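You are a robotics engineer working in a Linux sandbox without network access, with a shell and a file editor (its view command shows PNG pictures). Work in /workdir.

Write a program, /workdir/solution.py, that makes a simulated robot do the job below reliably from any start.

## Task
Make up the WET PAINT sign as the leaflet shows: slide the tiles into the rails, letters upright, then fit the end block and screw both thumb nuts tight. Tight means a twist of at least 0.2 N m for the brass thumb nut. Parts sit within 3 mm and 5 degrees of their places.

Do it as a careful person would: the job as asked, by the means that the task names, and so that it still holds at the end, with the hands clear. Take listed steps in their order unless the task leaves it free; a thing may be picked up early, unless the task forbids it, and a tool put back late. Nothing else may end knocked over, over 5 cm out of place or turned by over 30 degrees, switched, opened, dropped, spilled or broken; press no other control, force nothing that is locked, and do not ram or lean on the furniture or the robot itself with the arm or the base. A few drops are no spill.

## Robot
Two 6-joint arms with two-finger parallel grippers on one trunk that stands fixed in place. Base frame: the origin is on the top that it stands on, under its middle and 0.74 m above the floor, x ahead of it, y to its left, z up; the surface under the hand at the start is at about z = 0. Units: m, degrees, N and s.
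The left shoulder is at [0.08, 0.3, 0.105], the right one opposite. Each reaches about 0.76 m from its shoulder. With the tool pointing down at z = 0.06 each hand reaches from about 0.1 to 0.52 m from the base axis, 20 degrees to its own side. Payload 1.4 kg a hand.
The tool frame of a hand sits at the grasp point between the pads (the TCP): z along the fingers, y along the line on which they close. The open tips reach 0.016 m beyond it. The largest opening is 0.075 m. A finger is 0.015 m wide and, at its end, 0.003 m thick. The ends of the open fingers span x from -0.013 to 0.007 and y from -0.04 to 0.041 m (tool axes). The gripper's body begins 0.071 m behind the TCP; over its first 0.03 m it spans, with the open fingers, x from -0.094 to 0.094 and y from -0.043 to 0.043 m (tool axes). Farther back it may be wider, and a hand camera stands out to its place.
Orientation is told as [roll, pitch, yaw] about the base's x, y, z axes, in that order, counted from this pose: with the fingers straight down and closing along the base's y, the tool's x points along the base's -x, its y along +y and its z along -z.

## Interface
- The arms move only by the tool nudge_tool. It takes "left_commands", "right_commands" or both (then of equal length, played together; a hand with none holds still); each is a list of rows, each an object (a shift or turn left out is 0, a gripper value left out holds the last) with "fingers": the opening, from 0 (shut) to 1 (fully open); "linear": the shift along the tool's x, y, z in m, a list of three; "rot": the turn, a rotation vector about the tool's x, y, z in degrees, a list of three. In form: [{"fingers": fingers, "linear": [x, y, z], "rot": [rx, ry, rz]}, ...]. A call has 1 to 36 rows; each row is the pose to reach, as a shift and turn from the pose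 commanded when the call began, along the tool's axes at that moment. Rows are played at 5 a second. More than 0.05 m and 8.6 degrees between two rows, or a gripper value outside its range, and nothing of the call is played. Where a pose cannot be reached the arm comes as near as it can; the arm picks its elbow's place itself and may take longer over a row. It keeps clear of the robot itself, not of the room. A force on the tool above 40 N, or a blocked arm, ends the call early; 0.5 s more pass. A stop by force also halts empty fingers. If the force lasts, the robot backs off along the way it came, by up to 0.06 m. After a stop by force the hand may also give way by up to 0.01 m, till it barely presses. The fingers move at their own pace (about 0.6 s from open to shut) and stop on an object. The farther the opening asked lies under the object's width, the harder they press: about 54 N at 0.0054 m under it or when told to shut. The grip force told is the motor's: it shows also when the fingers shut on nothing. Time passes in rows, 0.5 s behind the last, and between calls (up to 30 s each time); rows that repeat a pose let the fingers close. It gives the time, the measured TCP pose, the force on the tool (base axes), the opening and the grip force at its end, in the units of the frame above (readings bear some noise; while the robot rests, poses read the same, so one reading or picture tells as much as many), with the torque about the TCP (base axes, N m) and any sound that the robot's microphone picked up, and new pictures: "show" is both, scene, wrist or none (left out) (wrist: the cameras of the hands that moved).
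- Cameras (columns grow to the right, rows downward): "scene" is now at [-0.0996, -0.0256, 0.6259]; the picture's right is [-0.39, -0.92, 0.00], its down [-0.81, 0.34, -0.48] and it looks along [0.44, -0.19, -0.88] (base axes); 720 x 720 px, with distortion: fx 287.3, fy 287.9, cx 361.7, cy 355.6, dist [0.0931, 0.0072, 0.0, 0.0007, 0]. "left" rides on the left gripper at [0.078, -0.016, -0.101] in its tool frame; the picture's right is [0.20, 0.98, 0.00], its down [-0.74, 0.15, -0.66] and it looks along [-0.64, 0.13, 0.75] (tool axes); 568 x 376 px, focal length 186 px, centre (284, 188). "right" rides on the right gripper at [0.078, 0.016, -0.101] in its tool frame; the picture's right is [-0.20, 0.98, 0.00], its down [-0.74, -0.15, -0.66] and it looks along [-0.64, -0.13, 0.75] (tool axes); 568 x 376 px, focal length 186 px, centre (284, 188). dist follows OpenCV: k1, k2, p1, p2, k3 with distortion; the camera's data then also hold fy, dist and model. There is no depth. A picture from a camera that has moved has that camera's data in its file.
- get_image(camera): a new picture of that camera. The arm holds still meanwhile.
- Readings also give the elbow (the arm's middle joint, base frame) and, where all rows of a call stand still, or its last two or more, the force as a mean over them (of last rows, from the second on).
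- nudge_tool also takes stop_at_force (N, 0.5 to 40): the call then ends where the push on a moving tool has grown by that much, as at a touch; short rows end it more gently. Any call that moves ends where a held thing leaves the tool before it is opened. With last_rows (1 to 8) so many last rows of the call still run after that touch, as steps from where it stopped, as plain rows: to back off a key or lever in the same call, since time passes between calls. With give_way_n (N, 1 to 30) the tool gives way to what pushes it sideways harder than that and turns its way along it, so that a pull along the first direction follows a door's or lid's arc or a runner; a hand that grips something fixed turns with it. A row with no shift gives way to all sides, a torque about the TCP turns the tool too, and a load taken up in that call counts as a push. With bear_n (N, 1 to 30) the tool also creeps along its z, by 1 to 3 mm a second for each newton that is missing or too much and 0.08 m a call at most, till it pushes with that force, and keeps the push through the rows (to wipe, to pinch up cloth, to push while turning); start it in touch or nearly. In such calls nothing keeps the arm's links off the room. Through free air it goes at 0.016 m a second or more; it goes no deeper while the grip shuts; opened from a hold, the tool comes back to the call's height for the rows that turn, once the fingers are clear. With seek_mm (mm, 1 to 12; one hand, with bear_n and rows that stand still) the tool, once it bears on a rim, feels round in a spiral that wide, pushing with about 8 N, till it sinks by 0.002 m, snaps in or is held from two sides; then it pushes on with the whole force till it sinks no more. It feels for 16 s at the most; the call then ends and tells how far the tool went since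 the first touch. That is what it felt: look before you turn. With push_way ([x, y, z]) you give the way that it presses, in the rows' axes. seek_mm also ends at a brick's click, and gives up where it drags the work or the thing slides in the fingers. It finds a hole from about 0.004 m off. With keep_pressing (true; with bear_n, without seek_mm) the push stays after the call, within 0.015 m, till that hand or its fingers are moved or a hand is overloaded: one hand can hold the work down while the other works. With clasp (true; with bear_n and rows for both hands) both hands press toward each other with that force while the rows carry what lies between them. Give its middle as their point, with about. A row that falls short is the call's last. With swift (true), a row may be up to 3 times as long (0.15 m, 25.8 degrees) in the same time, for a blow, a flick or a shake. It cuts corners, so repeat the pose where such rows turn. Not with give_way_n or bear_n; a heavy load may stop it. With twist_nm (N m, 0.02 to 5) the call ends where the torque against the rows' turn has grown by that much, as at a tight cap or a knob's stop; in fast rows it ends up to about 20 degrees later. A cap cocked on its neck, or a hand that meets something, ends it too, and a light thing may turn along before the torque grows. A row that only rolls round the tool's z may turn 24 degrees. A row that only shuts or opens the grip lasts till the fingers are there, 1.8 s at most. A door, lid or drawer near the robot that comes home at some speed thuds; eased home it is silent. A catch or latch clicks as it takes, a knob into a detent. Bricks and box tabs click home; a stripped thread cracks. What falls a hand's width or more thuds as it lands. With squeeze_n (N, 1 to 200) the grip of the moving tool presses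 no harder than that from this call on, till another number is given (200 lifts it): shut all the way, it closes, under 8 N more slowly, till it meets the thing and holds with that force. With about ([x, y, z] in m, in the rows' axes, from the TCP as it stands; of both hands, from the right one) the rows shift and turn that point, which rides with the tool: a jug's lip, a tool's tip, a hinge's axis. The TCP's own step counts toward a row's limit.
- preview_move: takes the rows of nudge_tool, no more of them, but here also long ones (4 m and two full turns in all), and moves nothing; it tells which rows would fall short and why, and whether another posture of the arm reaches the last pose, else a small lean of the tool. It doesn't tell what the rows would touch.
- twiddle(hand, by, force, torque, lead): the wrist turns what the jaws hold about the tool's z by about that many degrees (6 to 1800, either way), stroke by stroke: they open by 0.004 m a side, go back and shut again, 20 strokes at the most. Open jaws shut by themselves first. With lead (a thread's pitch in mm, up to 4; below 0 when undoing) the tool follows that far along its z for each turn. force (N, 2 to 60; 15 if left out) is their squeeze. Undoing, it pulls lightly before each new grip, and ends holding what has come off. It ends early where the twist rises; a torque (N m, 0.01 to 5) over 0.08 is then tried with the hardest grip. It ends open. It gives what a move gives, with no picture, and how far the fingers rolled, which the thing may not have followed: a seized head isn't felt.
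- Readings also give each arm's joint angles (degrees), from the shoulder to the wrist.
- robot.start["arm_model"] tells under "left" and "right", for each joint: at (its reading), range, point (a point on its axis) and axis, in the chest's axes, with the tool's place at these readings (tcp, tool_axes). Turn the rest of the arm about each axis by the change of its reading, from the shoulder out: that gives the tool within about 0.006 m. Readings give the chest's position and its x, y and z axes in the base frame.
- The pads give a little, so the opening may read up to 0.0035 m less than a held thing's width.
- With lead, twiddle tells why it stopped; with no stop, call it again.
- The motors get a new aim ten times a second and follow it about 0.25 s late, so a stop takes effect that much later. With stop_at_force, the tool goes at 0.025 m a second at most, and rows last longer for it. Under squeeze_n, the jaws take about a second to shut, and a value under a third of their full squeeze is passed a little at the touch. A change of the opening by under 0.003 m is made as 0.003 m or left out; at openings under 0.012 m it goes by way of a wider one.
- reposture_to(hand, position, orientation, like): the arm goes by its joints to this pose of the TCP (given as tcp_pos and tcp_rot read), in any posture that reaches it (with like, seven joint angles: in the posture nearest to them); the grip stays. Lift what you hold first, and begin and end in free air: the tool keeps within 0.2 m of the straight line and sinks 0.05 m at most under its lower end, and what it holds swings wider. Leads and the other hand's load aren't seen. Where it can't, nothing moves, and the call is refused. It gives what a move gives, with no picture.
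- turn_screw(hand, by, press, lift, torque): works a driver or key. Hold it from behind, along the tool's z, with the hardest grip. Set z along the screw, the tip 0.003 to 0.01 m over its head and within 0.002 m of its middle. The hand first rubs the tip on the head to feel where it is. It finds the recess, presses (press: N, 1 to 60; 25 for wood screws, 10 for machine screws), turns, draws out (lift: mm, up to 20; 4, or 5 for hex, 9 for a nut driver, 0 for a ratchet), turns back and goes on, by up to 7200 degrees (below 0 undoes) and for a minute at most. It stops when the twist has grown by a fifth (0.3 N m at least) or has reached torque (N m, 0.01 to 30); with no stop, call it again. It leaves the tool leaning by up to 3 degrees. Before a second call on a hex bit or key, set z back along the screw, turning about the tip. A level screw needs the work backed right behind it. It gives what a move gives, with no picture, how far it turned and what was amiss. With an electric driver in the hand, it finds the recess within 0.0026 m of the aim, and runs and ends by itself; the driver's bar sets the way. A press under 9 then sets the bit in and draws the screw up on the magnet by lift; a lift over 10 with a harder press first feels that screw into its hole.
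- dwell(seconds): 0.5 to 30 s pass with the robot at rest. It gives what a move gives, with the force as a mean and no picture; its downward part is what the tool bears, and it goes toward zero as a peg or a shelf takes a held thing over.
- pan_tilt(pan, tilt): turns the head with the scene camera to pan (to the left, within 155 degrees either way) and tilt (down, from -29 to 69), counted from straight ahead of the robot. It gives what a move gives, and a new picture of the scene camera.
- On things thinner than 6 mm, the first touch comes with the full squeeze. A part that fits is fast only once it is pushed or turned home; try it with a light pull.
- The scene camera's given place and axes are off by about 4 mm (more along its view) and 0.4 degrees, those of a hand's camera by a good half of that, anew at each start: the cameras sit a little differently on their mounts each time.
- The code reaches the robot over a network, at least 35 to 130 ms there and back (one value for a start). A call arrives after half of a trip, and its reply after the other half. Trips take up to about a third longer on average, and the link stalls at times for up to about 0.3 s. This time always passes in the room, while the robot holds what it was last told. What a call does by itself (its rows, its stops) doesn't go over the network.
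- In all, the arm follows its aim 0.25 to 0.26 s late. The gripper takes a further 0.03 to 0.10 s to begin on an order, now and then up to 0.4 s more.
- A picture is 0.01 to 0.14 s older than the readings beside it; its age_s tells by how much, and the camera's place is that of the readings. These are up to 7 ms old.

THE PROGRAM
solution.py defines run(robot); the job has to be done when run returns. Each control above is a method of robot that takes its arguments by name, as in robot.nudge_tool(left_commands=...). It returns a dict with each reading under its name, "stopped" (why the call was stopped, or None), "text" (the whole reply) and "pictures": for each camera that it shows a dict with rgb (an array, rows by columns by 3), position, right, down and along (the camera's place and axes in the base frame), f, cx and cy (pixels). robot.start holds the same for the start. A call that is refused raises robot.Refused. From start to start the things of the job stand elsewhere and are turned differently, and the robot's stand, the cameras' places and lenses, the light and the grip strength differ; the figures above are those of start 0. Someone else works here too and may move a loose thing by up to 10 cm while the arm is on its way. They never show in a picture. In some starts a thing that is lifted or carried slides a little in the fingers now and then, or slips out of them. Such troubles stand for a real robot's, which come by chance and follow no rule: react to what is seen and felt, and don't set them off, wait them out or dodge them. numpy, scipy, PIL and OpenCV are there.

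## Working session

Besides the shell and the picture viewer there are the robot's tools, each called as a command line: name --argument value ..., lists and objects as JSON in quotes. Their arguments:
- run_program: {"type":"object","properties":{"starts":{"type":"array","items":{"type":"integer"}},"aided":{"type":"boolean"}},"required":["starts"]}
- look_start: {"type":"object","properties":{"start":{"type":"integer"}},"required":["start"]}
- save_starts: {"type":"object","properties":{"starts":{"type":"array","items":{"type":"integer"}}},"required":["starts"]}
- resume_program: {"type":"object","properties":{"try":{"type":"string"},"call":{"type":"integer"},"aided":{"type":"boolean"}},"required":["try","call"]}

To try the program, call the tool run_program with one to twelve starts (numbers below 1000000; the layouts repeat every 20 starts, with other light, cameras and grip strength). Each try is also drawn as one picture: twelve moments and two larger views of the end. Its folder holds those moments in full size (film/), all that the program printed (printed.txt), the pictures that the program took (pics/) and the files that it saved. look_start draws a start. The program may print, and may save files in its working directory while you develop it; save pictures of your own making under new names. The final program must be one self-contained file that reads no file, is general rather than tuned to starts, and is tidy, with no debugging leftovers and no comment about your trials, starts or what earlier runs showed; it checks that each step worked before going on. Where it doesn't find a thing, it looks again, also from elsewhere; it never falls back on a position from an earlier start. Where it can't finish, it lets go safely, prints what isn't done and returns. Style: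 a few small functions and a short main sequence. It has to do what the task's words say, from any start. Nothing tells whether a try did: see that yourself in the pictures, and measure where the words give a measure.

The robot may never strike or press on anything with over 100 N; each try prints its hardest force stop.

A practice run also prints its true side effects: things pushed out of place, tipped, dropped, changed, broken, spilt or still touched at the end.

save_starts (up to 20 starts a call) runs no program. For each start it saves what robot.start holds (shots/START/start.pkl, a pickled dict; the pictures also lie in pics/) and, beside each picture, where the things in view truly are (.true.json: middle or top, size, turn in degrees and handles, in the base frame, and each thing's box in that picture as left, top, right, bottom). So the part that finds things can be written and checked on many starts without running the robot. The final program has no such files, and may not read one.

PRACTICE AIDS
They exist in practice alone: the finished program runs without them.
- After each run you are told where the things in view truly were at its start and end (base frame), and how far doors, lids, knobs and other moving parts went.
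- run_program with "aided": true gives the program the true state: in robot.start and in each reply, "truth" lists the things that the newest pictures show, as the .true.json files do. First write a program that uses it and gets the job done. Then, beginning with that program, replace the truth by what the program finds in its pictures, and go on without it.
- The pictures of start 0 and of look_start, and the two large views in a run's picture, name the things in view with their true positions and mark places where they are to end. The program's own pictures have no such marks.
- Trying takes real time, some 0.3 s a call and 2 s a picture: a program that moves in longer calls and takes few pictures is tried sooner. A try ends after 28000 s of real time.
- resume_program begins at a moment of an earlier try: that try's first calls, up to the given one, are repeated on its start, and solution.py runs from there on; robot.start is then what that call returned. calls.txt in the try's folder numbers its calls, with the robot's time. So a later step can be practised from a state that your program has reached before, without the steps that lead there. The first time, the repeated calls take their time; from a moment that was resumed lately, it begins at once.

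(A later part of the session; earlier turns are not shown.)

```bash
cd /workdir && cat src/g_steps.py
```

```text
# ---------------------------------------------------------------- seeing and handling

MEETING, NUT_OPENING = (0.3, 0, 0.22), 42 * MM
# For a fallen nut: how far to tip it about its x, the height of the finger tips (mm), the turns that look alike.
TIPS = {"upturned nut": (80, 5.5, range(0, 360, 30)), "standing nut": (60, 9, [0])}


class Hands:
    """Looks for parts, picks them up and passes them on."""

    def __init__(self, robot):
        self.robot, self.bench = robot, Bench()
        self.arms = [Arm(robot, "left"), Arm(robot, "right")]
        self.belief, self.setbacks = Belief(self.arms), 0
        self.mishaps = Trouble, robot.Refused, ValueError

    def survey(self):
        for arm in self.arms:
            arm.park()
        reply = self.robot.pan_tilt(pan=(0, -20, 20)[self.setbacks % 3], tilt=62)
        self.bench.survey(View(reply["pictures"]["scene"]))
        self.belief.drop_things()

    def calibrate(self):
        """Finds everything, and learns the errors of both arms afresh from a few views of the board."""
        self.belief = Belief(self.arms)
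        self.survey()
        for arm in self.arms:
            x, y = self.bench.board.pose[:2, 3] - arm.base
            swing = min(arm.inward * np.degrees(np.arctan2(y, x)), 45) - 3 * self.setbacks
            for less, radius, height, roll in ((0, 0.25, 0.11, 0), (5, 0.36, 0.09, -45), (40, 0.28, 0.1, 70)):
                arm.travel(arm.around(swing - less, radius, height, arm.inward * roll), opening=FULL_OPENING)
                self.look(arm, None if less else self.bench.board)
            arm.park()

    def other(self, arm):
        return self.arms[1 - self.arms.index(arm)]

    def loose(self, kind):
        return [part for part in self.bench.loose if part.kind == kind]

    def find(self, kind):
        """The loose part of this kind that is nearest to the board's open end; searches the table if none is known."""
        sweeps = list(itertools.product(self.arms[::-1], ((0, -90), (-40, 90), (-40, -90), (30, 90), (0, 0))))
        while not self.loose(kind):
            if not sweeps:
                raise Trouble(f"no {kind} part is to be found")
            arm, (swing, roll) = sweeps.pop(0)
            if kind in GLYPHS and self.loose("back"):
                self.turn_over(*self.loose("back"))
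                self.survey()
            else:
                self.other(arm).park()
                arm.travel(arm.around(swing - 9 * self.setbacks, 0.25, 0.15, roll), opening=FULL_OPENING)
                self.bench.add_seen(self.look(arm))
        return min(self.loose(kind), key=lambda part: norm(part.pose[:3, 3] - self.bench.seat(STUD_X, 0, 0)[:3, 3]))

    def look(self, arm, wanted=None):
        """Measures the hand, what it holds and the things round it against each other; wanted has to show."""
        view = arm.view()
        near = [thing for thing in self.bench.things if thing is wanted or thing is not arm.held
                and apart(thing, view) < 0.25 + thing.shape.size.max() / 2]
        for part in (arm.held, wanted):
            if part and "nut" in part.kind:
                view.heed_glare(part)
        if arm.held:
            self.check_grip(arm, view, near)
        if not any(self.belief.measure(arm, view, near, wanted, effort) for effort in range(3)) and wanted:
            if wanted in self.bench.loose:
                self.bench.loose.remove(wanted)
            raise Trouble(f"the {wanted.kind} is not where it was")
        return view

    def check_grip(self, arm, view, scenery):
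        """Measures how the held part sits in the fingers; a nut's small outline tells little of its depth."""
        part = arm.held
        share = 0.125 if "nut" in part.kind else 1
        for doubt, reaches in ((2, (5, 3, 2, 2)), (6, (14, 10, 7, 5, 3, 2, 2))):
            arm.carry()
            fit(view, [part], scenery + [part], independent(EXACT, doubt * spread(1, share, share, 1)), reaches)
            if view.support([part], scenery + [part]) > LEAST_SUPPORT[part.kind]:
                arm.grip = inv(part.pose) @ arm.pose
                corners = np.array(list(itertools.product((-0.53, 0.53), (-0.52, 0.52), (0, 1)))) * part.shape.size
                view.solids.append((hull_planes(apply(inv(view.pose) @ part.pose, corners)), HAND, HAND))
                return
        arm.carry()
        raise Trouble(f"the {part.kind} sits badly in the hand")

    def pick(self, arm, part, grip, opening):
        planned = part.pose
        arm.travel(arm.leaned(raised(part.pose @ grip, 35 * MM)), opening=opening)
        self.look(arm, part)
        if (abs(twist_between(planned, part.pose)) > spread(20, 20, 20, 20)).any():
            raise Trouble(f"the {part.kind} has been moved")
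        arm.line(raised(part.pose @ grip, 15 * MM))
        self.look(arm, part)
        arm.arrive(raised(part.pose @ grip, 12 * MM), spread(1.2, 2, 1, 1))
        arm.arrive(part.pose @ grip, spread(1.2, 1, 1, 1), 4, 6 * MM)
        arm.fingers(0)
        if abs(part.shape.size[:2] - arm.opening).min() > 4 * MM:
            raise Trouble(f"the fingers missed the {part.kind}")
        arm.held, arm.grip, arm.came_from = part, inv(part.pose) @ arm.pose, part.pose
        arm.rise(15 * MM)

    def set_down(self, arm, spot):
        part = arm.held
        arm.travel(arm.leaned(raised(spot @ arm.grip, 20 * MM)))
        self.look(arm)
        arm.line(raised(spot @ arm.grip, -2 * MM), 4 * MM)
        if part.pose[2, 3] > spot[2, 3] + 6 * MM:
            raise Trouble(f"something is in the way of the {part.kind}")
        part.pose, part.doubt = frame((*part.pose[:2, 3], spot[2, 3]), yaw_of(part.pose)), level(6, 3)
        self.let_go(arm)

    def let_go(self, arm):
        arm.held = None
        arm.fingers(arm.opening + 8 * MM)
        arm.rise(25 * MM)

    def fetch(self, part, places):
        """Gets a part into a hand that can take it to one of the places, given in the board's frame.

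        Returns the arm, the grip that was planned and the place.
        """
        if self.setbacks and part.kind in STOCK:
            self.inspect(part, places)
        for _ in range(3):
            goals = self.bench.board.pose @ places
            arm, grip, opening, goal = plan_move(self.arms, self.bench.things, part, goals, self.setbacks)
            self.pick(arm, part, grip, opening)
            if np.ndim(goal) == 0:
                return arm, grip, places[goal]
            self.set_down(arm, goal)
        raise Trouble(f"the {part.kind} cannot be brought to the board")

    def turn_over(self, back):
        """Passes a tile that lies face down to the other hand in the air, and lays it down face up."""
        meetings = [[frame(MEETING, roll=roll) @ frame(yaw=turn)] for roll in (-90, 90) for turn in (-90, 90)]
        giver, _, place = self.fetch(back, inv(self.bench.board.pose) @ meetings)
        giver.travel(self.bench.board.pose @ place[0] @ giver.grip)
        taker, tile = self.other(giver), Thing("blank", back.pose @ frame((0, 0, back.shape.size[2]), pitch=180))
        grips, leans = grips_of((0, 180), 0)
        grip = grips[np.argmin(taker.strain(tile.pose @ grips) + leans)]
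        spots = free_spots(back, self.bench.things)[:, 1]
        spot = spots[np.argmin(taker.strain(spots @ grip) + norm(spots[:, :3, 3] - MEETING, axis=1))]
        taker.travel(tile.pose @ frame((0, 0, 50 * MM)) @ grip, opening=FULL_OPENING)
        taker.line(tile.pose @ grip)
        taker.settle(tile.pose @ grip, spread(1.5, 1.5, 2, 2))
        taker.held, taker.grip, taker.came_from = tile, grip, spot
        taker.fingers(0)
        giver.held = None
        giver.fingers(FULL_OPENING)
        giver.line(back.pose @ frame((0, 0, 50 * MM)) @ giver.grip)
        giver.park()
        self.set_down(taker, spot)

    def inspect(self, part, places):
        """Looks closely at how a part lies. A fallen nut is tipped onto its next side, and has to be found anew."""
        arm, grip, _, _ = plan_move(self.arms, self.bench.things, part, self.bench.board.pose @ places, self.setbacks)
        arm.travel(arm.leaned(raised(part.pose @ grip, 45 * MM)), opening=FULL_OPENING)
        view = self.look(arm)
        if part.kind == "nut":
            view.heed_glare(part)
        found = how_it_lies(view, part, self.bench.things)
        if found.kind != part.kind:
            self.bench.loose[self.bench.loose.index(part)] = found
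            self.tip_over(found)
            raise Trouble("the nut had fallen over")
        part.pose, part.doubt = found.pose, spread(2, 2, 2, 2)

    def tip_over(self, nut):
        """Takes a nut with the hand leaning one way, and sets it down with the hand leaning the other way."""
        angle, above, turns = TIPS[nut.kind]
        tipped, others = frame(roll=angle), [thing for thing in self.bench.things if thing is not nut]
        upright = [frame(yaw=turn) @ frame((2 * MM, 0, FINGER_TIP)) @ DOWN for turn in (90, 270)]
        grips = frame((0, 0, above * MM), roll=-angle / 2) @ upright
        sites = np.array([[raised(nut.pose, 15 * MM), nut.pose] @ frame(yaw=turn) for turn in turns])
        costs = strains(self.arms, sites, grips) + cramping(sites[:, 1:] @ grips, others) + (3, 0)
        arm, site, grip = easiest(self.arms, costs + chance(costs.shape, self.setbacks), sites, grips, NUT_OPENING)
        nut.pose = sites[site, 1]
        self.pick(arm, nut, grips[grip], NUT_OPENING)
        spots = free_spots(nut, others)[:, 1] @ raised(tipped, -apply(tipped, nut.shape.points)[:, 2].min())
        costs = arm.strain(spots @ arm.grip) + cramping(spots @ arm.grip, others)
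        self.set_down(arm, spots[np.argmin(costs + norm(spots[:, :3, 3] - MEETING, axis=1))])

    def free_hands(self):
        """Puts back what a hand holds and lifts the hands clear."""
        for arm in self.arms:
            if arm.came_from is None:
                arm.held = None
            if arm.held:
                with contextlib.suppress(*self.mishaps):
                    arm.rise(15 * MM)
                    self.set_down(arm, arm.came_from)
            if arm.held:
                with contextlib.suppress(*self.mishaps):
                    arm.line(raised(arm.pose, arm.came_from[2, 3] - arm.held.pose[2, 3]), 4 * MM)
            if not arm.parked:
                with contextlib.suppress(*self.mishaps):
                    self.let_go(arm)

    def recover(self):
        """Frees the hands and finds everything anew; after several setbacks it also measures the arms again."""
        self.free_hands()
        if self.setbacks == 4:
            self.calibrate()
        else:
            self.survey()

    def persist(self, name, step, *args):
        """Does a step, and after a mishap tries again."""
        for self.setbacks in range(7):
            try:
                if self.setbacks:
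                    self.recover()
                return step(*args)
            except self.mishaps as mishap:
                print(f"{name}: {mishap}")
        raise Trouble(name)


# ---------------------------------------------------------------- the steps of the leaflet

APRON_X, ENTERED_X, FINGER_GAP = 137, 77, 7
PITCH, NUT_CAUGHT, NUT_DOWN = 1.0, STUD_TOP - 6, DECK + BLOCK_HEIGHT
STARTING_TURN = np.arange(0, 71, 10)
TIGHT, AMPLY_TIGHT = 0.24, 0.33
FEELERS = np.array([(0, 0, 0), (1.7, 0, 0), (-1.7, 0, 0), (0, 1.4, 0), (0, -1.4, 0)]) * MM


def on_board(*places):
    """Poses in the board's frame, from x, y, z (mm) and turn."""
    return np.array([frame(np.array(place[:3]) * MM, *place[3:]) for place in places])


def round_stud(y, height, turns):
    return on_board(*[(STUD_X, y, height, turn) for turn in turns])


def home_x(index):
    return STOP_X + (index + 0.5) * TILE_WIDTH


class SignMaker(Hands):
    def fitted_at(self, y):
        """The movable parts in the rail or on the stud at y."""
        return [part for part in self.bench.fitted if abs(self.bench.place_of(part)[1] - y) < 10]

    def shove_row(self, tiles, y, x):
        """Notes that the last of the tiles in a rail has pushed the others on, and how roughly that is known."""
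        for tile in tiles[::-1]:
            x = min(x, self.bench.place_of(tile)[0])
            tile.pose, tile.doubt = self.bench.seat(x, y, DECK), level(4, 2)
            x -= TILE_WIDTH

    def fit_tile(self, letter, y, index):
        """Slides a tile into its rail, far enough to leave room for the next."""
        tile, row = self.find(letter), self.fitted_at(y)
        end = max(ENTERED_X, home_x(index) + FINGER_GAP)
        x, side, _, turn = self.bench.place_of(tile)
        if abs(side - y) < 5 and abs(wrap(turn, SYMMETRY.get(letter, 360))) < 10 and 0 < x < APRON_X - 5:
            arm = self.push(row + [tile], y, end)
        else:
            way = on_board((APRON_X, y, DECK + 15), (APRON_X, y, DECK), (end, y, DECK))
            arm, grip, _ = self.fetch(tile, way[None])
            self.slide(arm, grip, y, end)
            self.shove_row(row, y, end + 3 - TILE_WIDTH - FINGER_GAP)
            self.shove_row([tile], y, end + 3)
        self.look(arm, tile)
        x, side, _, turn = self.bench.place_of(tile)
        if x > end + 9 or abs(side - y) > 2.5 or abs(turn) > 5:
            raise Trouble("the tile is not in its rail")
        self.bench.mount(tile)

    def slide(self, arm, grip, y, end):
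        """Lays the held tile before the rail and slides it in between the loosened fingers."""
        seat = self.bench.seat
        arm.travel(arm.leaned(seat(APRON_X, y, DECK + 30) @ arm.grip))
        self.look(arm, self.bench.board)
        arm.line(seat(APRON_X, y, DECK + 5) @ arm.grip)
        self.look(arm, self.bench.board)
        short = arm.settle(seat(APRON_X, y, DECK + 0.5) @ arm.grip, spread(0.9, 1, 1, 1))
        if (abs(short) > spread(2.5, 2.5, 4, 4)).any():
            raise Trouble("the tile does not come to lie before its rail")
        arm.held = None
        arm.fingers((TILE_WIDTH + 3.5) * MM)
        arm.line(seat(end, y, DECK + 0.5) @ grip, 6 * MM)
        arm.settle(seat(end, y, DECK + 0.5) @ grip, spread(4, 4, 4, 4), 2)
        arm.rise(25 * MM)

    def push(self, tiles, y, x):
        """Pushes the last of the tiles along its rail to x with shut fingers; returns the arm."""
        start, end = self.bench.place_of(tiles[-1])[0] + TILE_WIDTH / 2 + 14, x + TILE_WIDTH / 2 + 2
        way = on_board((start, y, DECK + 20), (start, y, DECK), (end, y, DECK))
        grips, leans = grips_of((90, 270), 5)
        sites = (self.bench.board.pose @ way)[None]
        costs = strains(self.arms, sites, grips) + leans + [[[arm.parked]] for arm in self.arms]
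        arm, _, choice = easiest(self.arms, costs, sites, grips, 0)
        grip = grips[choice]
        arm.travel(self.bench.board.pose @ way[0] @ grip, opening=0)
        self.look(arm, self.bench.board)
        arm.arrive(self.bench.board.pose @ way[1] @ grip, spread(1.5, 1, 1.5, 1.5), 4)
        arm.line(self.bench.board.pose @ way[2] @ grip, 4 * MM)
        arm.settle(self.bench.board.pose @ way[2] @ grip, spread(1.2, 2, 3, 3), 2)
        arm.line(self.bench.seat(end + 10, y, DECK + 25) @ grip)
        self.shove_row(tiles, y, x)
        return arm

    def pack_row(self, y):
        """Pushes a full row up to the fixed block."""
        row, more = self.fitted_at(y), 1.5
        for _ in range(3):
            arm = self.push(row, y, home_x(len(row) - 1) - more)
            for index, tile in enumerate(row):
                tile.pose = self.bench.seat(home_x(index), y, DECK)
            self.look(arm, row[-1])
            short = self.bench.place_of(row[-1])[0] - home_x(len(row) - 1)
            if short < 1.3:
                break
            more += min(short, 2.5)
        else:
            raise Trouble("the row does not go home")
        for index, tile in enumerate(row):
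            tile.pose = self.bench.seat(home_x(index), y, DECK)
        self.bench.fix(row)

    def onto_stud(self, arm, place, aside, within):
        """Centres the held part over the stud tips and lowers it 5 mm onto them.

        place is in the board's frame; aside shifts it along the tool's axes, to feel for the hole.
        """
        def goal(height):
            return raised(self.bench.board.pose @ place, height * MM) @ arm.grip @ frame(aside)

        arm.travel(arm.leaned(goal(12)))
        self.look(arm, self.bench.board)
        arm.line(goal(3))
        for _ in range(2):
            self.look(arm, self.bench.board)
            arm.settle(goal(1.5), within, 12)
        arm.settle(goal(-5), within, 5)

    def fit_block(self):
        """Lowers the end block over both studs; how far the hand sinks tells that it has gone on."""
        block, heights = self.find("block"), (STUD_TOP, STUD_TOP + 5, DECK)
        places = np.array([on_board(*[(STUD_X, 0, z, turn) for z in heights]) for turn in (0, 180)])
        arm, _, place = self.fetch(block, places)
        for aside in FEELERS:
            self.onto_stud(arm, place[0], 0.6 * aside, spread(0.35, 1, 0.7, 0.2))
            if self.bench.place_of(block)[2] < STUD_TOP - 3:
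                break
        else:
            raise Trouble("the block does not go onto the studs")
        arm.arrive(raised(self.bench.board.pose @ place[2], 3 * MM) @ arm.grip, spread(3, 2.5, 4, 4), 2, 3 * MM)
        self.let_go(arm)
        block.pose, block.doubt = self.bench.board.pose @ place[2], spread(0.5, 2, 1, 0.3)
        self.check_block(arm, block)

    def check_block(self, arm, block):
        """Measures how the block has come to lie; the gap between it and the rails shows as a dark line."""
        bench = self.bench
        bench.board.shape = joined(bench.board, [Thing("shadow", bench.seat(RAIL_END - 0.5, 0, DECK))])
        self.look(arm)
        x, y, z, turn = bench.place_of(block)
        if z > DECK + 3:
            raise Trouble("the block is not down")
        block.pose = bench.seat(x, y, DECK) @ frame(yaw=turn)
        bench.fix([block])

    def fit_nut(self, y):
        """Screws a nut onto a stud till it is tight, and checks that it is down on the block."""
        nut = self.fitted_at(y)[0] if self.fitted_at(y) else self.start_nut(y)
        arm = self.tighten(nut, y)
        nut.pose, nut.doubt = self.bench.seat(STUD_X, y, NUT_DOWN), spread(0.5, 2, 0.05, 0.05)
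        self.look(arm, nut)
        if self.bench.place_of(nut)[2] > NUT_DOWN + 2.5:
            raise Trouble("the nut is tight but not down")
        self.bench.fix([nut])

    def start_nut(self, y):
        """Sets a nut on its stud and turns it till the thread catches."""
        nut = self.find("nut")
        places = np.array([round_stud(y, STUD_TOP + 3, turn - STARTING_TURN) for turn in range(0, 360, 30)])
        arm, _, place = self.fetch(nut, places)
        turns, origin = yaw_of(place[0]) - STARTING_TURN, arm.came_from
        for aside in FEELERS:
            self.onto_stud(arm, round_stud(y, STUD_TOP, turns)[0], aside, spread(0.4, 1, 1, 2))
            arm.came_from = None
            arm.follow(self.bench.board.pose @ round_stud(y, STUD_TOP - 8, turns[1:]) @ arm.grip)
            self.look(arm)
            if self.bench.place_of(nut)[2] < STUD_TOP - 3:
                self.bench.mount(nut)
                self.let_go(arm)
                return nut
            arm.follow(self.bench.board.pose @ round_stud(y, STUD_TOP - 2, turns[-2::-1]) @ arm.grip)
            arm.came_from = origin
        raise Trouble("the nut does not catch")

    def plan_strokes(self, y):
        """The arm, the grip and the turns of the longest easy stroke round a stud."""
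        arcs = [start - np.linspace(0, span, 13) for span in (198, 160, 120, 80, 50) for start in range(0, 360, 15)]
        ways = [[*round_stud(y, STUD_TOP + 10, arc[:1]), *round_stud(y, NUT_CAUGHT - 3, arc)] for arc in arcs]
        sites = self.bench.board.pose @ np.array(ways)
        grips, leans = grips_of([0], 5.5)
        costs = strains(self.arms, sites, grips) + leans + [[(200 - np.ptp(arc)) / 12] for arc in arcs]
        costs += chance(costs.shape, self.setbacks) + [[[arm.parked]] for arm in self.arms]
        arm, site, grip = easiest(self.arms, costs, sites, grips, NUT_OPENING, margin=(12 - self.setbacks) * MM)
        return arm, grips[grip], arcs[site]

    def tighten(self, nut, y):
        """Turns a nut stroke by stroke, till the wrist has twice felt that it is tight; returns the arm."""
        board, (arm, grip, arc) = self.bench.board, self.plan_strokes(y)
        height, frictions, wrung = np.clip(self.bench.place_of(nut)[2], NUT_DOWN, NUT_CAUGHT), [0.12], []
        arm.travel(board.pose @ round_stud(y, height + 18, arc)[0] @ grip, opening=NUT_OPENING)
        for _ in range(int(3600 / np.ptp(arc))):
            nut.pose, nut.doubt = self.bench.seat(STUD_X, y, height), spread(0.5, 1, 0.05, 0.05)
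            self.look(arm, board)
            if self.turn_nut(arm, nut, board.pose @ round_stud(y, height, arc) @ grip):
                wrung.append(self.wring(arm, np.median(frictions)))
            else:
                frictions.append(arm.twist)
            if sum(twist > np.median(frictions) + TIGHT for twist in wrung) >= 2:
                self.let_go(arm)
                return arm
            turned = wrap(arc[0] - yaw_of(inv(board.pose) @ arm.pose @ inv(grip)) - 100) + 100
            height = max(height - PITCH * turned / 360, NUT_DOWN)
            arm.fingers(NUT_OPENING)
            passed = arc[arc[0] - arc <= max(turned, 0) + 10]
            arm.follow(board.pose @ round_stud(y, height, passed[::-1]) @ grip, turn=6)
        raise Trouble("the nut does not get tight")

    def turn_nut(self, arm, nut, way):
        """Grips the nut and turns it along the way; tells whether it resisted before the end."""
        arm.arrive(way[0], spread(1.2, 1.2, 1.5, 3), 4)
        arm.fingers(0)
        if abs(arm.opening - nut.shape.size[0]) > 4 * MM:
            self.bench.fitted.remove(nut)
            raise Trouble("the nut is not on its stud")
        return arm.follow(way[1:], turn=6, twist_nm=0.22)

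    def wring(self, arm, friction):
        """Turns on in small steps and returns the highest twist.

        It ends at an ample twist, at a slip once the nut is tight, or before the pads roll off the nut.
        """
        most, start = 0, arm.pose
        for _ in range(14):
            if arm.barred:
                raise Trouble("the robot itself is in the way of the turn")
            if arm.inward * arm.joints[5] > arm.limits[5, 1] - np.radians(9):
                break
            arm.play([nudged(arm.aim, np.radians([0, 0, 0, 0, 0, -3]))] * 4)
            most = max(most, arm.twist)
            enough = TIGHT if arm.twist < most - 0.12 else AMPLY_TIGHT
            if most > friction + enough or norm(arm.pose[:2, 3] - start[:2, 3]) > 3.3 * MM:
                break
        return most


def run(robot):
    maker = SignMaker(robot)
    try:
        maker.persist("finding the parts", maker.calibrate)
        for word, y in ROWS:
            for index, letter in enumerate(word):
                maker.persist(f"tile {index + 1} of {word}", maker.fit_tile, letter, y, index)
            maker.persist(f"pushing {word} home", maker.pack_row, y)
        maker.persist("the end block", maker.fit_block)
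        for y in (STUD_Y, -STUD_Y):
            maker.persist("a thumb nut", maker.fit_nut, y)
        print("The sign is made up.")
    except Trouble as step:
        print(f"Not done: {step} and what follows it.")
    maker.free_hands()
    for arm in maker.arms:
        with contextlib.suppress(*maker.mishaps):
            arm.park()
```

```bash
cd /workdir && cat src/a_geometry.py src/b_parts.py src/c_vision.py
```

```text
"""Makes up the WET PAINT sign: tiles into the rails, the end block onto its studs, the thumb nuts tight.

All poses are 4 x 4 matrices in the base frame. The parts are found with the scene camera and then
measured with the hand cameras, by laying their outlines on the edges of the picture. The same
measurements tell how far each hand truly is from where its motors say.
"""
import contextlib
import itertools
import re

import cv2
import numpy as np
from scipy.linalg import block_diag
from scipy.optimize import linear_sum_assignment, linprog
from scipy.spatial import ConvexHull
from scipy.spatial.transform import Rotation

MM = 0.001
inv = np.linalg.inv
norm = np.linalg.norm


class Trouble(Exception):
    """A step that did not work."""


# ---------------------------------------------------------------- poses

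def frame(pos=(0, 0, 0), yaw=0.0, pitch=0.0, roll=0.0):
    T = np.eye(4)
    T[:3, :3] = Rotation.from_euler("xyz", [roll, pitch, yaw], degrees=True).as_matrix()
    T[:3, 3] = pos
    return T


def rotation(axes):
    return Rotation.from_matrix(np.transpose(axes)).as_matrix()


def apply(T, points):
    shift = T[:3, 3] if T.ndim == 2 else T[..., None, :3, 3]
    return np.asarray(points) @ np.swapaxes(T[..., :3, :3], -1, -2) + shift


def yaw_of(T):
    return np.degrees(np.arctan2(T[1, 0], T[0, 0]))


def tilt_of(T):
    return np.degrees(np.arccos(min(1.0, T[2, 2])))


def wrap(degrees, period=360):
    return (degrees + period / 2) % period - period / 2


def nudged(T, twist):
    """T shifted by twist[:3] and turned about its own origin by twist[3:], along the base axes."""
    out = T.copy()
    out[:3, :3] = Rotation.from_rotvec(twist[3:]).as_matrix() @ T[:3, :3]
    out[:3, 3] += twist[:3]
    return out


def twist_between(A, B):
    return np.r_[B[:3, 3] - A[:3, 3], Rotation.from_matrix(B[:3, :3] @ A[:3, :3].T).as_rotvec()]


def raised(T, height):
    return frame((0, 0, height)) @ T


def spread(shift, height, tilt, yaw):
    """Standard deviations of a twist, from millimetres and degrees."""
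    return np.r_[np.array([shift, shift, height]) * MM, np.radians([tilt, tilt, yaw])]


def level(shift, yaw):
    """The same for a thing that is known to lie flat."""
    return spread(shift, 0.1, 0.05, yaw)


def independent(*spreads):
    return np.diag(np.concatenate(spreads) ** 2)


EXACT = np.full(6, 1e-6)


# ---------------------------------------------------------------- the parts (outlines in mm)

TABLE, WOOD, RAIL, BROWN, FACE, FLANK, RED, TRAY, BRASS, STEEL, HOLE, HAND = range(12)
COLOURS = np.array([(165, 165, 160), (195, 145, 85), (50, 52, 56), (80, 50, 35), (235, 235, 232), (165, 165, 160),
                    (185, 35, 40), (220, 190, 125), (200, 150, 40), (170, 170, 175), (30, 22, 16), (45, 45, 45)], float)
DECK, RAIL_TOP, STUD_TOP, BLOCK_HEIGHT = 13.6, 20.8, 38.0, 12.0
STOP_X, RAIL_END, STUD_X, STUD_Y, ROW_Y, TILE_WIDTH = -111.6, 111.5, 137.3, 74.25, 36.1, 44.1
ROWS = (("*WET*", ROW_Y), ("PAINT", -ROW_Y))
STOCK = list(ROWS[0][0] + ROWS[1][0]) + ["block", "nut", "nut", "back"]
# Sections through a finger in the tool's frame: z, the two ends of x, the thickness.
FINGER_CUTS = ((-35, -39.6, 9.4, 12.7), (-20.8, -32.3, 9.4, 7.6), (-2.8, -20.4, 7.1, 4.9),
               (9.2, -11.2, 7.7, 2.5), (16.7, -3.4, 7.7, 0.3))
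SYMMETRY = {"back": 180, "*": 180, "I": 180, "N": 180, "block": 180, "nut": 1}


def box(x0, x1, y0, y1):
    return [(x0, y0), (x1, y0), (x1, y1), (x0, y1)]


def disc(x, y, radius, corners=12):
    angles = np.arange(corners) * 2 * np.pi / corners
    return np.c_[x + radius * np.cos(angles), y + radius * np.sin(angles)]


def stroke(bottom_left, bottom_right, top_left, top_right):
    return [(bottom_left, -18.3), (bottom_right, -18.3), (top_right, 18.3), (top_left, 18.3)]


def stem(left, right):
    return stroke(left, right, left, right)


def with_mirror(*outlines):
    return list(outlines) + [[(-x, y) for x, y in outline] for outline in outlines]


GLYPHS = {
    "*": [[(0, 13.5), (-10.6, 0), (0, -13.5), (10.6, 0)]],
    "W": with_mirror(stroke(7.2, 11.5, 13.4, 18.7), stroke(5.2, 10, -1.2, 2.8)),
    "E": [stem(-15, -7.5), box(-15, 13.8, 12.8, 18.3), box(-15, 12.2, -2.8, 2.8), box(-15, 14.9, -18.3, -12.8)],
    "T": [stem(-3.6, 3.6), box(-15.3, 15.3, 12.8, 18.3)],
    "P": [stem(-15.1, -7.8), [(-8, 18.3), (5, 18.3), (10.5, 16.2), (14, 12.5), (4, 12.8), (-8, 12.8)],
          [(4, 12.8), (14, 12.5), (15.2, 6.5), (7.9, 8.5)], [(7.9, 4.5), (7.9, 8.5), (15.2, 6.5), (13.6, 0), (4, 0.5)],
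          [(-8, -5.3), (4, -5.3), (10, -3.5), (13.6, 0), (4, 0.5), (-8, 0.5)]],
    "A": with_mirror(stroke(9.2, 15.2, -1.2, 3.6)) + [box(-8, 8, -8.5, -3.4)],
    "I": [stem(-3.6, 3.6)],
    "N": with_mirror(stem(8.9, 15.4)) + [stroke(7.5, 15.4, -15.4, -7.5)],
}


def hull_planes(points):
    planes = ConvexHull(points).equations
    return planes[np.unique(planes.round(5), axis=0, return_index=True)[1]]


class Shape:
    """Convex prisms (outline, bottom, top, material of the top, of the sides) and points along their edges.

    A prism that tapers has two outlines. lying is the pose of the prisms, if they do not stand as given.
    """

    def __init__(self, prisms, step=3.0, lying=np.eye(4)):
        self.prisms, self.solids, points, tangents = prisms, [], [], []
        for outline, z0, z1, top, side in prisms:
            rings = np.broadcast_to(outline, (2, *np.shape(outline)[-2:]))
            low, high = (apply(lying, np.c_[ring, np.full(len(ring), z)] * MM) for ring, z in zip(rings, (z0, z1)))
            self.solids.append((hull_planes(np.vstack([low, high])), top, side))
            edges = list(zip(high, np.roll(high, 1, 0)))
            edges += list(zip(low, np.roll(low, 1, 0))) if z1 - z0 > 0.5 else []
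            edges += list(zip(low, high)) if z1 - z0 > 3 else []
            for a, b in edges:
                count = max(1, int(norm(b - a) / MM / step))
                points += [a + (b - a) * (k + 0.5) / count for k in range(count)]
                tangents += [(b - a) / norm(b - a)] * count
        self.points, self.tangents = np.array(points), np.array(tangents)
        self.size = np.r_[2 * abs(self.points[:, :2]).max(0), self.points[:, 2].max()]


def board_shape():
    prisms = [(box(-161, 161, -88.2, 88.2), 0, DECK, WOOD, WOOD),
              (box(-161, STOP_X, -88.2, 88.2), DECK, 24.8, BROWN, BROWN)]
    x0, x1, x2, lead = STOP_X, RAIL_END - 9.2, RAIL_END, 3.2
    for mid, out, z0, z1 in ((6.4, 65.5, DECK, 18.1), (10.5, 61.8, 18.1, RAIL_TOP)):
        rails = [[(x0, -mid), (x1, -mid), (x2, lead - mid), (x2, mid - lead), (x1, mid), (x0, mid)]]
        outer = np.array([(x0, out), (x1, out), (x2, out + lead), (x2, 88.3), (x0, 88.3)])
        rails += [outer * (1, -1), outer]
        prisms += [(rail, z0, z1, RAIL, RAIL) for rail in rails]
    return Shape(prisms + [(disc(STUD_X, s * STUD_Y, 2.8), DECK, STUD_TOP, STEEL, STEEL) for s in (-1, 1)], 4)


def tile_shape(glyph):
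    return Shape([(box(-22.1, 22.1, -29.1, 29.1), 0, 3.4, FLANK, FLANK),
                  (box(-22.1, 22.1, -24.1, 24.1), 3.4, 10.6, FACE, FLANK)]
                 + [(outline, 10.6, 12.9, RED, RED) for outline in glyph], 2.5)


def fingers_shape():
    """The fully open fingers in the tool's frame."""
    prisms, levels = [], [cut[0] for cut in FINGER_CUTS]
    for side in (-1, 1):
        rings = [box(x0, x1, side * 37.5, side * (37.5 + thick)) for _, x0, x1, thick in FINGER_CUTS]
        prisms += [(rings[k:k + 2], *levels[k:k + 2], RAIL, RAIL) for k in range(len(levels) - 1)]
    shape = Shape(prisms, 1.5)
    lengthwise = abs(shape.tangents[:, 2]) > 0.3
    shape.points, shape.tangents = shape.points[lengthwise], shape.tangents[lengthwise]
    return shape


SHAPES = {letter: tile_shape(glyph) for letter, glyph in GLYPHS.items()}
SHAPES["board"], SHAPES["fingers"], SHAPES["blank"] = board_shape(), fingers_shape(), tile_shape([])
SHAPES["block"] = Shape([(box(-24.2, 24.2, -88, 88), 0, BLOCK_HEIGHT, BROWN, BROWN)]
                        + [(disc(0, s * STUD_Y, 3.5), BLOCK_HEIGHT, BLOCK_HEIGHT + 0.05, HOLE, HOLE) for s in (-1, 1)])
SHAPES["back"] = Shape([(box(-22.1, 22.1, -24.1, 24.1), 2.3, 9.5, FLANK, FLANK),
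                        (box(-22.1, 22.1, -29.1, 29.1), 9.5, 12.9, FACE, FLANK)], 2.5)
SHAPES["shadow"] = Shape([(box(-2.1, 2.1, -88, 88), 0, 0.05, HOLE, HOLE)])
SHAPES["nut"] = Shape([(disc(0, 0, 6.5), 0, 3.8, BRASS, BRASS), (disc(0, 0, 13.15, 32), 3.8, 13.8, BRASS, BRASS),
                       (disc(0, 0, 2.9), 13.8, 13.85, HOLE, HOLE)])
SHAPES["upturned nut"] = Shape([(disc(0, 0, 13.15, 32), 0, 10, BRASS, BRASS), (disc(0, 0, 6.5), 10, 13.8, BRASS, BRASS),
                                (disc(0, 0, 2.9), 13.8, 13.85, HOLE, HOLE)])
SHAPES["standing nut"] = Shape(SHAPES["nut"].prisms + [(disc(0, 0, 2.9), -0.05, 0, HOLE, HOLE)],
                               lying=frame((0, -8.8 * MM, 13.15 * MM), roll=-90))
SHAPES["tray"] = Shape([(box(-115, 115, -140, 140), 0, 4, TRAY, TRAY)]
                       + [(box(s * 111, s * 115, -140, 140), 4, 13, TRAY, TRAY) for s in (-1, 1)]
                       + [(box(-115, 115, s * 136, s * 140), 4, 13, TRAY, TRAY) for s in (-1, 1)], 12)


class Thing:
    """A part, where it is believed to be, and the doubt that has arisen about that since it was last measured."""

    def __init__(self, kind, pose=np.eye(4)):
        self.kind, self.shape, self.pose = kind, SHAPES[kind], pose
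        self.doubt = level(5, 3)

    def correct(self, twist):
        self.pose = nudged(self.pose, twist)

    def foot(self, share, count):
        """A grid of points over this share of its underside, in its own frame."""
        steps = np.linspace(-0.5, 0.5, count)
        return np.array(list(itertools.product(steps, steps, [0]))) * self.shape.size * share


def apart(one, other):
    return norm(one.pose[:2, 3] - other.pose[:2, 3])


def joined(base, parts):
    """The shape of a thing with the parts that lie on it."""
    prisms = list(base.shape.prisms)
    for part in parts:
        T = inv(base.pose) @ part.pose
        x, y, z = T[:3, 3] / MM
        prisms += [(outline @ T[:2, :2].T + (x, y), z0 + z, z1 + z, top, side)
                   for outline, z0, z1, top, side in part.shape.prisms]
    return Shape(prisms, 4)


def cast(origin, targets, bodies):
    """Material met by the ray to each target, and at which share of the way; bodies are (pose, solids)."""
    depth, stuff = np.full(len(targets), np.inf), np.full(len(targets), TABLE)
    for T, solids in bodies:
        start, rays = apply(inv(T), origin), (targets - origin) @ T[:3, :3]
        for planes, top, side in solids:
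            slope = rays @ planes[:, :3].T
            t = -(planes[:, :3] @ start + planes[:, 3]) / np.where(slope == 0, 1e-12, slope)
            enter = np.where(slope < 0, t, -np.inf)
            near = enter.max(1)
            hit = (near < np.where(slope >= 0, t, np.inf).min(1)) & (near > 0) & (near < depth)
            depth[hit] = near[hit]
            stuff[hit] = np.where(planes[enter[hit].argmax(1), 2] > 0.9, top, side)
    return stuff, depth


def clearance(points, things):
    """How far each point is at least from the things; below zero inside one."""
    gap = np.full(points.shape[:-1], np.inf)
    for thing in things:
        own = apply(inv(thing.pose), points)
        for planes, _, _ in thing.shape.solids:
            gap = np.minimum(gap, (own @ planes[:, :3].T + planes[:, 3]).max(-1))
    return gap


# ---------------------------------------------------------------- measuring in a picture

def features(rgb):
    """Brightness and two colour ratios, so that steps between materials hardly depend on the light."""
    g = np.log(np.asarray(rgb, np.float32) + 25)
    return np.stack([0.5 * g.mean(-1), g[..., 0] - g[..., 1], g[..., 1] - g[..., 2]], -1)


def sample(image, px):
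    px = px.astype(np.float32)
    return cv2.remap(image, px[..., 0], px[..., 1], cv2.INTER_LINEAR, borderMode=cv2.BORDER_REPLICATE)


class View:
    """One picture with its camera; solids are the parts of the hand in front of it, in the camera's frame."""

    def __init__(self, picture):
        self.rgb = picture["rgb"].astype(np.float32)
        self.feat = features(cv2.GaussianBlur(self.rgb, (0, 0), 0.6))
        self.pose = frame(picture["position"])
        self.pose[:3, :3] = rotation([picture["right"], picture["down"], picture["along"]])
        self.focal = np.array([picture["f"], picture.get("fy", picture["f"])])
        self.centre = np.array([picture["cx"], picture["cy"]]) - 0.5
        self.dist = picture.get("dist", np.zeros(5))
        self.solids, self.colours = [], COLOURS.copy()

    def project(self, points):
        q = apply(inv(self.pose), points)
        xy = q[..., :2] / np.maximum(q[..., 2:], 1e-3)
        x, y, r2 = xy[..., 0], xy[..., 1], np.minimum((xy ** 2).sum(-1), 9)
        k1, k2, p1, p2, k3 = self.dist
        skew = np.stack([2 * p1 * x * y + p2 * (r2 + 2 * x * x), p1 * (r2 + 2 * y * y) + 2 * p2 * x * y], -1)
        return (xy * (1 + r2 * (k1 + r2 * (k2 + r2 * k3)))[..., None] + skew) * self.focal + self.centre

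    def inside(self, px, margin=3):
        return ((px > margin) & (px < np.array(self.rgb.shape[1::-1]) - 1 - margin)).all(-1)

    def heed_glare(self, nut):
        """Takes the colour of brass from this nut's top, if that mirrors a lamp."""
        top = apply(raised(nut.pose, nut.shape.size[2]), nut.foot(0.6, 6))
        colour = np.median(sample(self.rgb, self.project(top[None]))[0], axis=0)
        if colour[:2].min() > 200:
            self.colours[BRASS] = colour

    def contour(self, thing, scenery):
        """The thing's edge points that show here: their indices, normals and the colour step across them."""
        points = apply(thing.pose, thing.shape.points)
        index = np.flatnonzero(self.inside(self.project(points)))
        points, tangents = points[index], thing.shape.tangents[index] @ thing.pose[:3, :3].T
        rays = points - self.pose[:3, 3]
        across = np.cross(rays, tangents)
        sine = norm(across, axis=1) / norm(rays, axis=1)
        across /= np.maximum(sine, 1e-6)[:, None] * self.focal[0]
        targets = np.vstack([points + k * across for k in (-1.2, -0.05, 0.05, 1.2)])
        bodies = [(t.pose, t.shape.solids) for t in scenery] + [(self.pose, self.solids)]
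        stuff, depth = (a.reshape(4, -1) for a in cast(self.pose[:3, 3], targets, bodies))
        step = features(self.colours[stuff[3]]) - features(self.colours[stuff[0]])
        good = (stuff[0] == stuff[1]) & (stuff[2] == stuff[3]) & (stuff != HAND).all(0) & (sine > 0.25)
        good &= (abs(depth[1:3].min(0) - 1) * norm(rays, axis=1) < 2 * MM) & (norm(step, axis=1) > 0.1)
        along = self.project(points[good] + 1e-5 * tangents[good]) - self.project(points[good])
        return index[good], np.c_[-along[:, 1], along[:, 0]] / norm(along, axis=1, keepdims=True), step[good]

    def edges(self, thing, scenery, reach):
        """For each contour point the best edge within reach pixels: index, pixel, normal, strength, contrast due."""
        index, normals, step = self.contour(thing, scenery)
        if len(index) == 0:
            return index, normals, normals, np.zeros(0), np.zeros(0)
        px, rows = self.project(apply(thing.pose, thing.shape.points[index])), np.arange(len(index))
        s = np.arange(-reach - 2, reach + 2.01, 0.5)
        grid, aside = px[:, None] + s[None, :, None] * normals[:, None], 0.8 * normals[:, None, ::-1] * [1, -1]
        feat, rgb = (sum(sample(image, grid + k * aside) for k in (-1, 0, 1)) / 3 for image in (self.feat, self.rgb))
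        s, change, size = s[2:-2], feat[:, 4:] - feat[:, :-4], norm(step, axis=1, keepdims=True)
        match = np.einsum("nsc,nc->ns", change, step / size)
        score = match * np.maximum(match, 0) / (norm(change, axis=2) + 1e-6) / size
        best = (np.minimum(score, 0.6 + 0.3 * score) * np.exp(-0.4 * (s / reach) ** 2))[:, 2:-2].argmax(1) + 2
        change = rgb[:, 3:-1] - rgb[:, 1:-3]
        slope = np.einsum("nsc,nc->ns", change, change[rows, best])
        peak = np.clip(best + slope[rows[:, None], best[:, None] + np.arange(-2, 3)].argmax(1) - 2, 1, len(s) - 2)
        a, b, c = (slope[rows, peak + k] for k in (-1, 0, 1))
        offset = s[peak] + 0.5 * np.clip(0.5 * (a - c) / np.minimum(a - 2 * b + c, -1e-6), -1, 1)
        return index, px + offset[:, None] * normals, normals, score[rows, best], size[:, 0]

    def support(self, things, scenery):
        """The share of the things' outlines that lies on edges, along the worse direction; 0 if little shows."""
        marks = [np.zeros((3, 0))]
        for thing in things:
            index, target, normals, strength, contrast = self.edges(thing, scenery, 2)
            miss = ((target - self.project(apply(thing.pose, thing.shape.points[index]))) * normals).sum(1)
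            marks.append([(abs(miss) < 1.2) & (strength > 0.15), abs(thing.shape.tangents[index, 0]), contrast])
        met, along_x, contrast = np.hstack(marks)
        groups = [group for group in (along_x < 0.8, along_x > 0.6) if group.sum() >= 25] + [along_x >= 0]
        weights = np.minimum(contrast, 0.7) ** 2
        return min(np.average(met[k], weights=weights[k]) for k in groups) if len(met) >= 15 else 0


def misses(view, thing, found, scale):
    """Weighted distances from a thing's outline to the edges found, and their slopes by camera and thing twist."""
    index, target, normals, strength, _ = found
    points = apply(thing.pose, thing.shape.points[index])
    px = view.project(points)
    miss = ((target - px) * normals).sum(1)
    slope = np.stack([((view.project(points + 1e-6 * e) - px) * normals).sum(1) for e in np.eye(3)], 1) / 1e-6
    by_camera, by_thing = (np.c_[slope, np.cross(points - T[:3, 3], slope)] for T in (view.pose, thing.pose))
    weight = np.clip(strength / 0.3, 0, 1) / (1 + (miss / scale) ** 2) / max(scale, 0.7)
    return weight * miss, weight[:, None] * np.c_[-by_camera, by_thing]


def fit(view, things, scenery, prior, reaches, expected=None, ignored=()):
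    """Moves the camera and the things till the outlines lie on the edges; returns the covariance of their twists.

    prior is that covariance beforehand, the camera's first, about the expected poses (else the present ones).
    """
    movers, known = [view] + things, inv(prior)
    expected = expected or [mover.pose for mover in movers]
    for reach in reaches:
        found = {thing: view.edges(thing, scenery, reach) for thing in things if thing not in ignored}
        for scale in (reach / 2, reach / 4, max(reach / 6, 0.4)):
            H, g = known.copy(), known @ np.concatenate([twist_between(m.pose, T) for m, T in zip(movers, expected)])
            for thing in found:
                miss, J = misses(view, thing, found[thing], scale)
                rows = np.r_[:6, 6 * movers.index(thing) + np.arange(6)]
                H[np.ix_(rows, rows)] += J.T @ J
                g[rows] += J.T @ miss
            for mover, twist in zip(movers, np.linalg.solve(H, g).reshape(-1, 6)):
                mover.pose = nudged(mover.pose, twist)
    return inv(H)


def line_up(view, things, cov):
    """Tries many camera poses within the covariance, and takes the one that lays the outlines nearest to edges."""
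    marks = [np.zeros((0, 9))]
    for thing in things:
        index, normals, step = view.contour(thing, things)
        wanted = normals[:, :, None] * (step / (step ** 2).sum(1, keepdims=True))[:, None]
        marks.append(np.c_[apply(thing.pose, thing.shape.points[index]), wanted.reshape(-1, 6)])
    marks = np.vstack(marks)
    marks = marks[::len(marks) // 300 + 1]
    best, random = np.zeros((1, 6)), np.random.default_rng(0)
    for blur, share, count in ((4, 1.5, 5000), (2.5, 0.4, 60), (1.8, 0.15, 40)):
        soft = cv2.GaussianBlur(view.feat, (0, 0), blur) * blur / 2.8
        slopes = np.dstack([cv2.Sobel(soft, -1, 1, 0), cv2.Sobel(soft, -1, 0, 1)])
        twists = np.vstack(best[:, None] + share * random.multivariate_normal(np.zeros(6), cov, (len(best), count)))
        turns = Rotation.from_rotvec(twists[:, 3:]).as_matrix() @ view.pose[:3, :3]
        q = (marks[:, :3] - view.pose[:3, 3] - twists[:, None, :3]) @ turns
        px = q[..., :2] / q[..., 2:] * view.focal + view.centre
        at = np.clip(px.round().astype(int), 0, np.array(view.rgb.shape[1::-1]) - 1)
        match = np.clip(np.einsum("rnc,nc->rn", slopes[at[..., 1], at[..., 0]], marks[:, 3:]), -0.2, 0.6)
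        best = twists[np.argsort(-(match * view.inside(px)).sum(1))[:40]]
    view.pose = nudged(view.pose, best[0])
```

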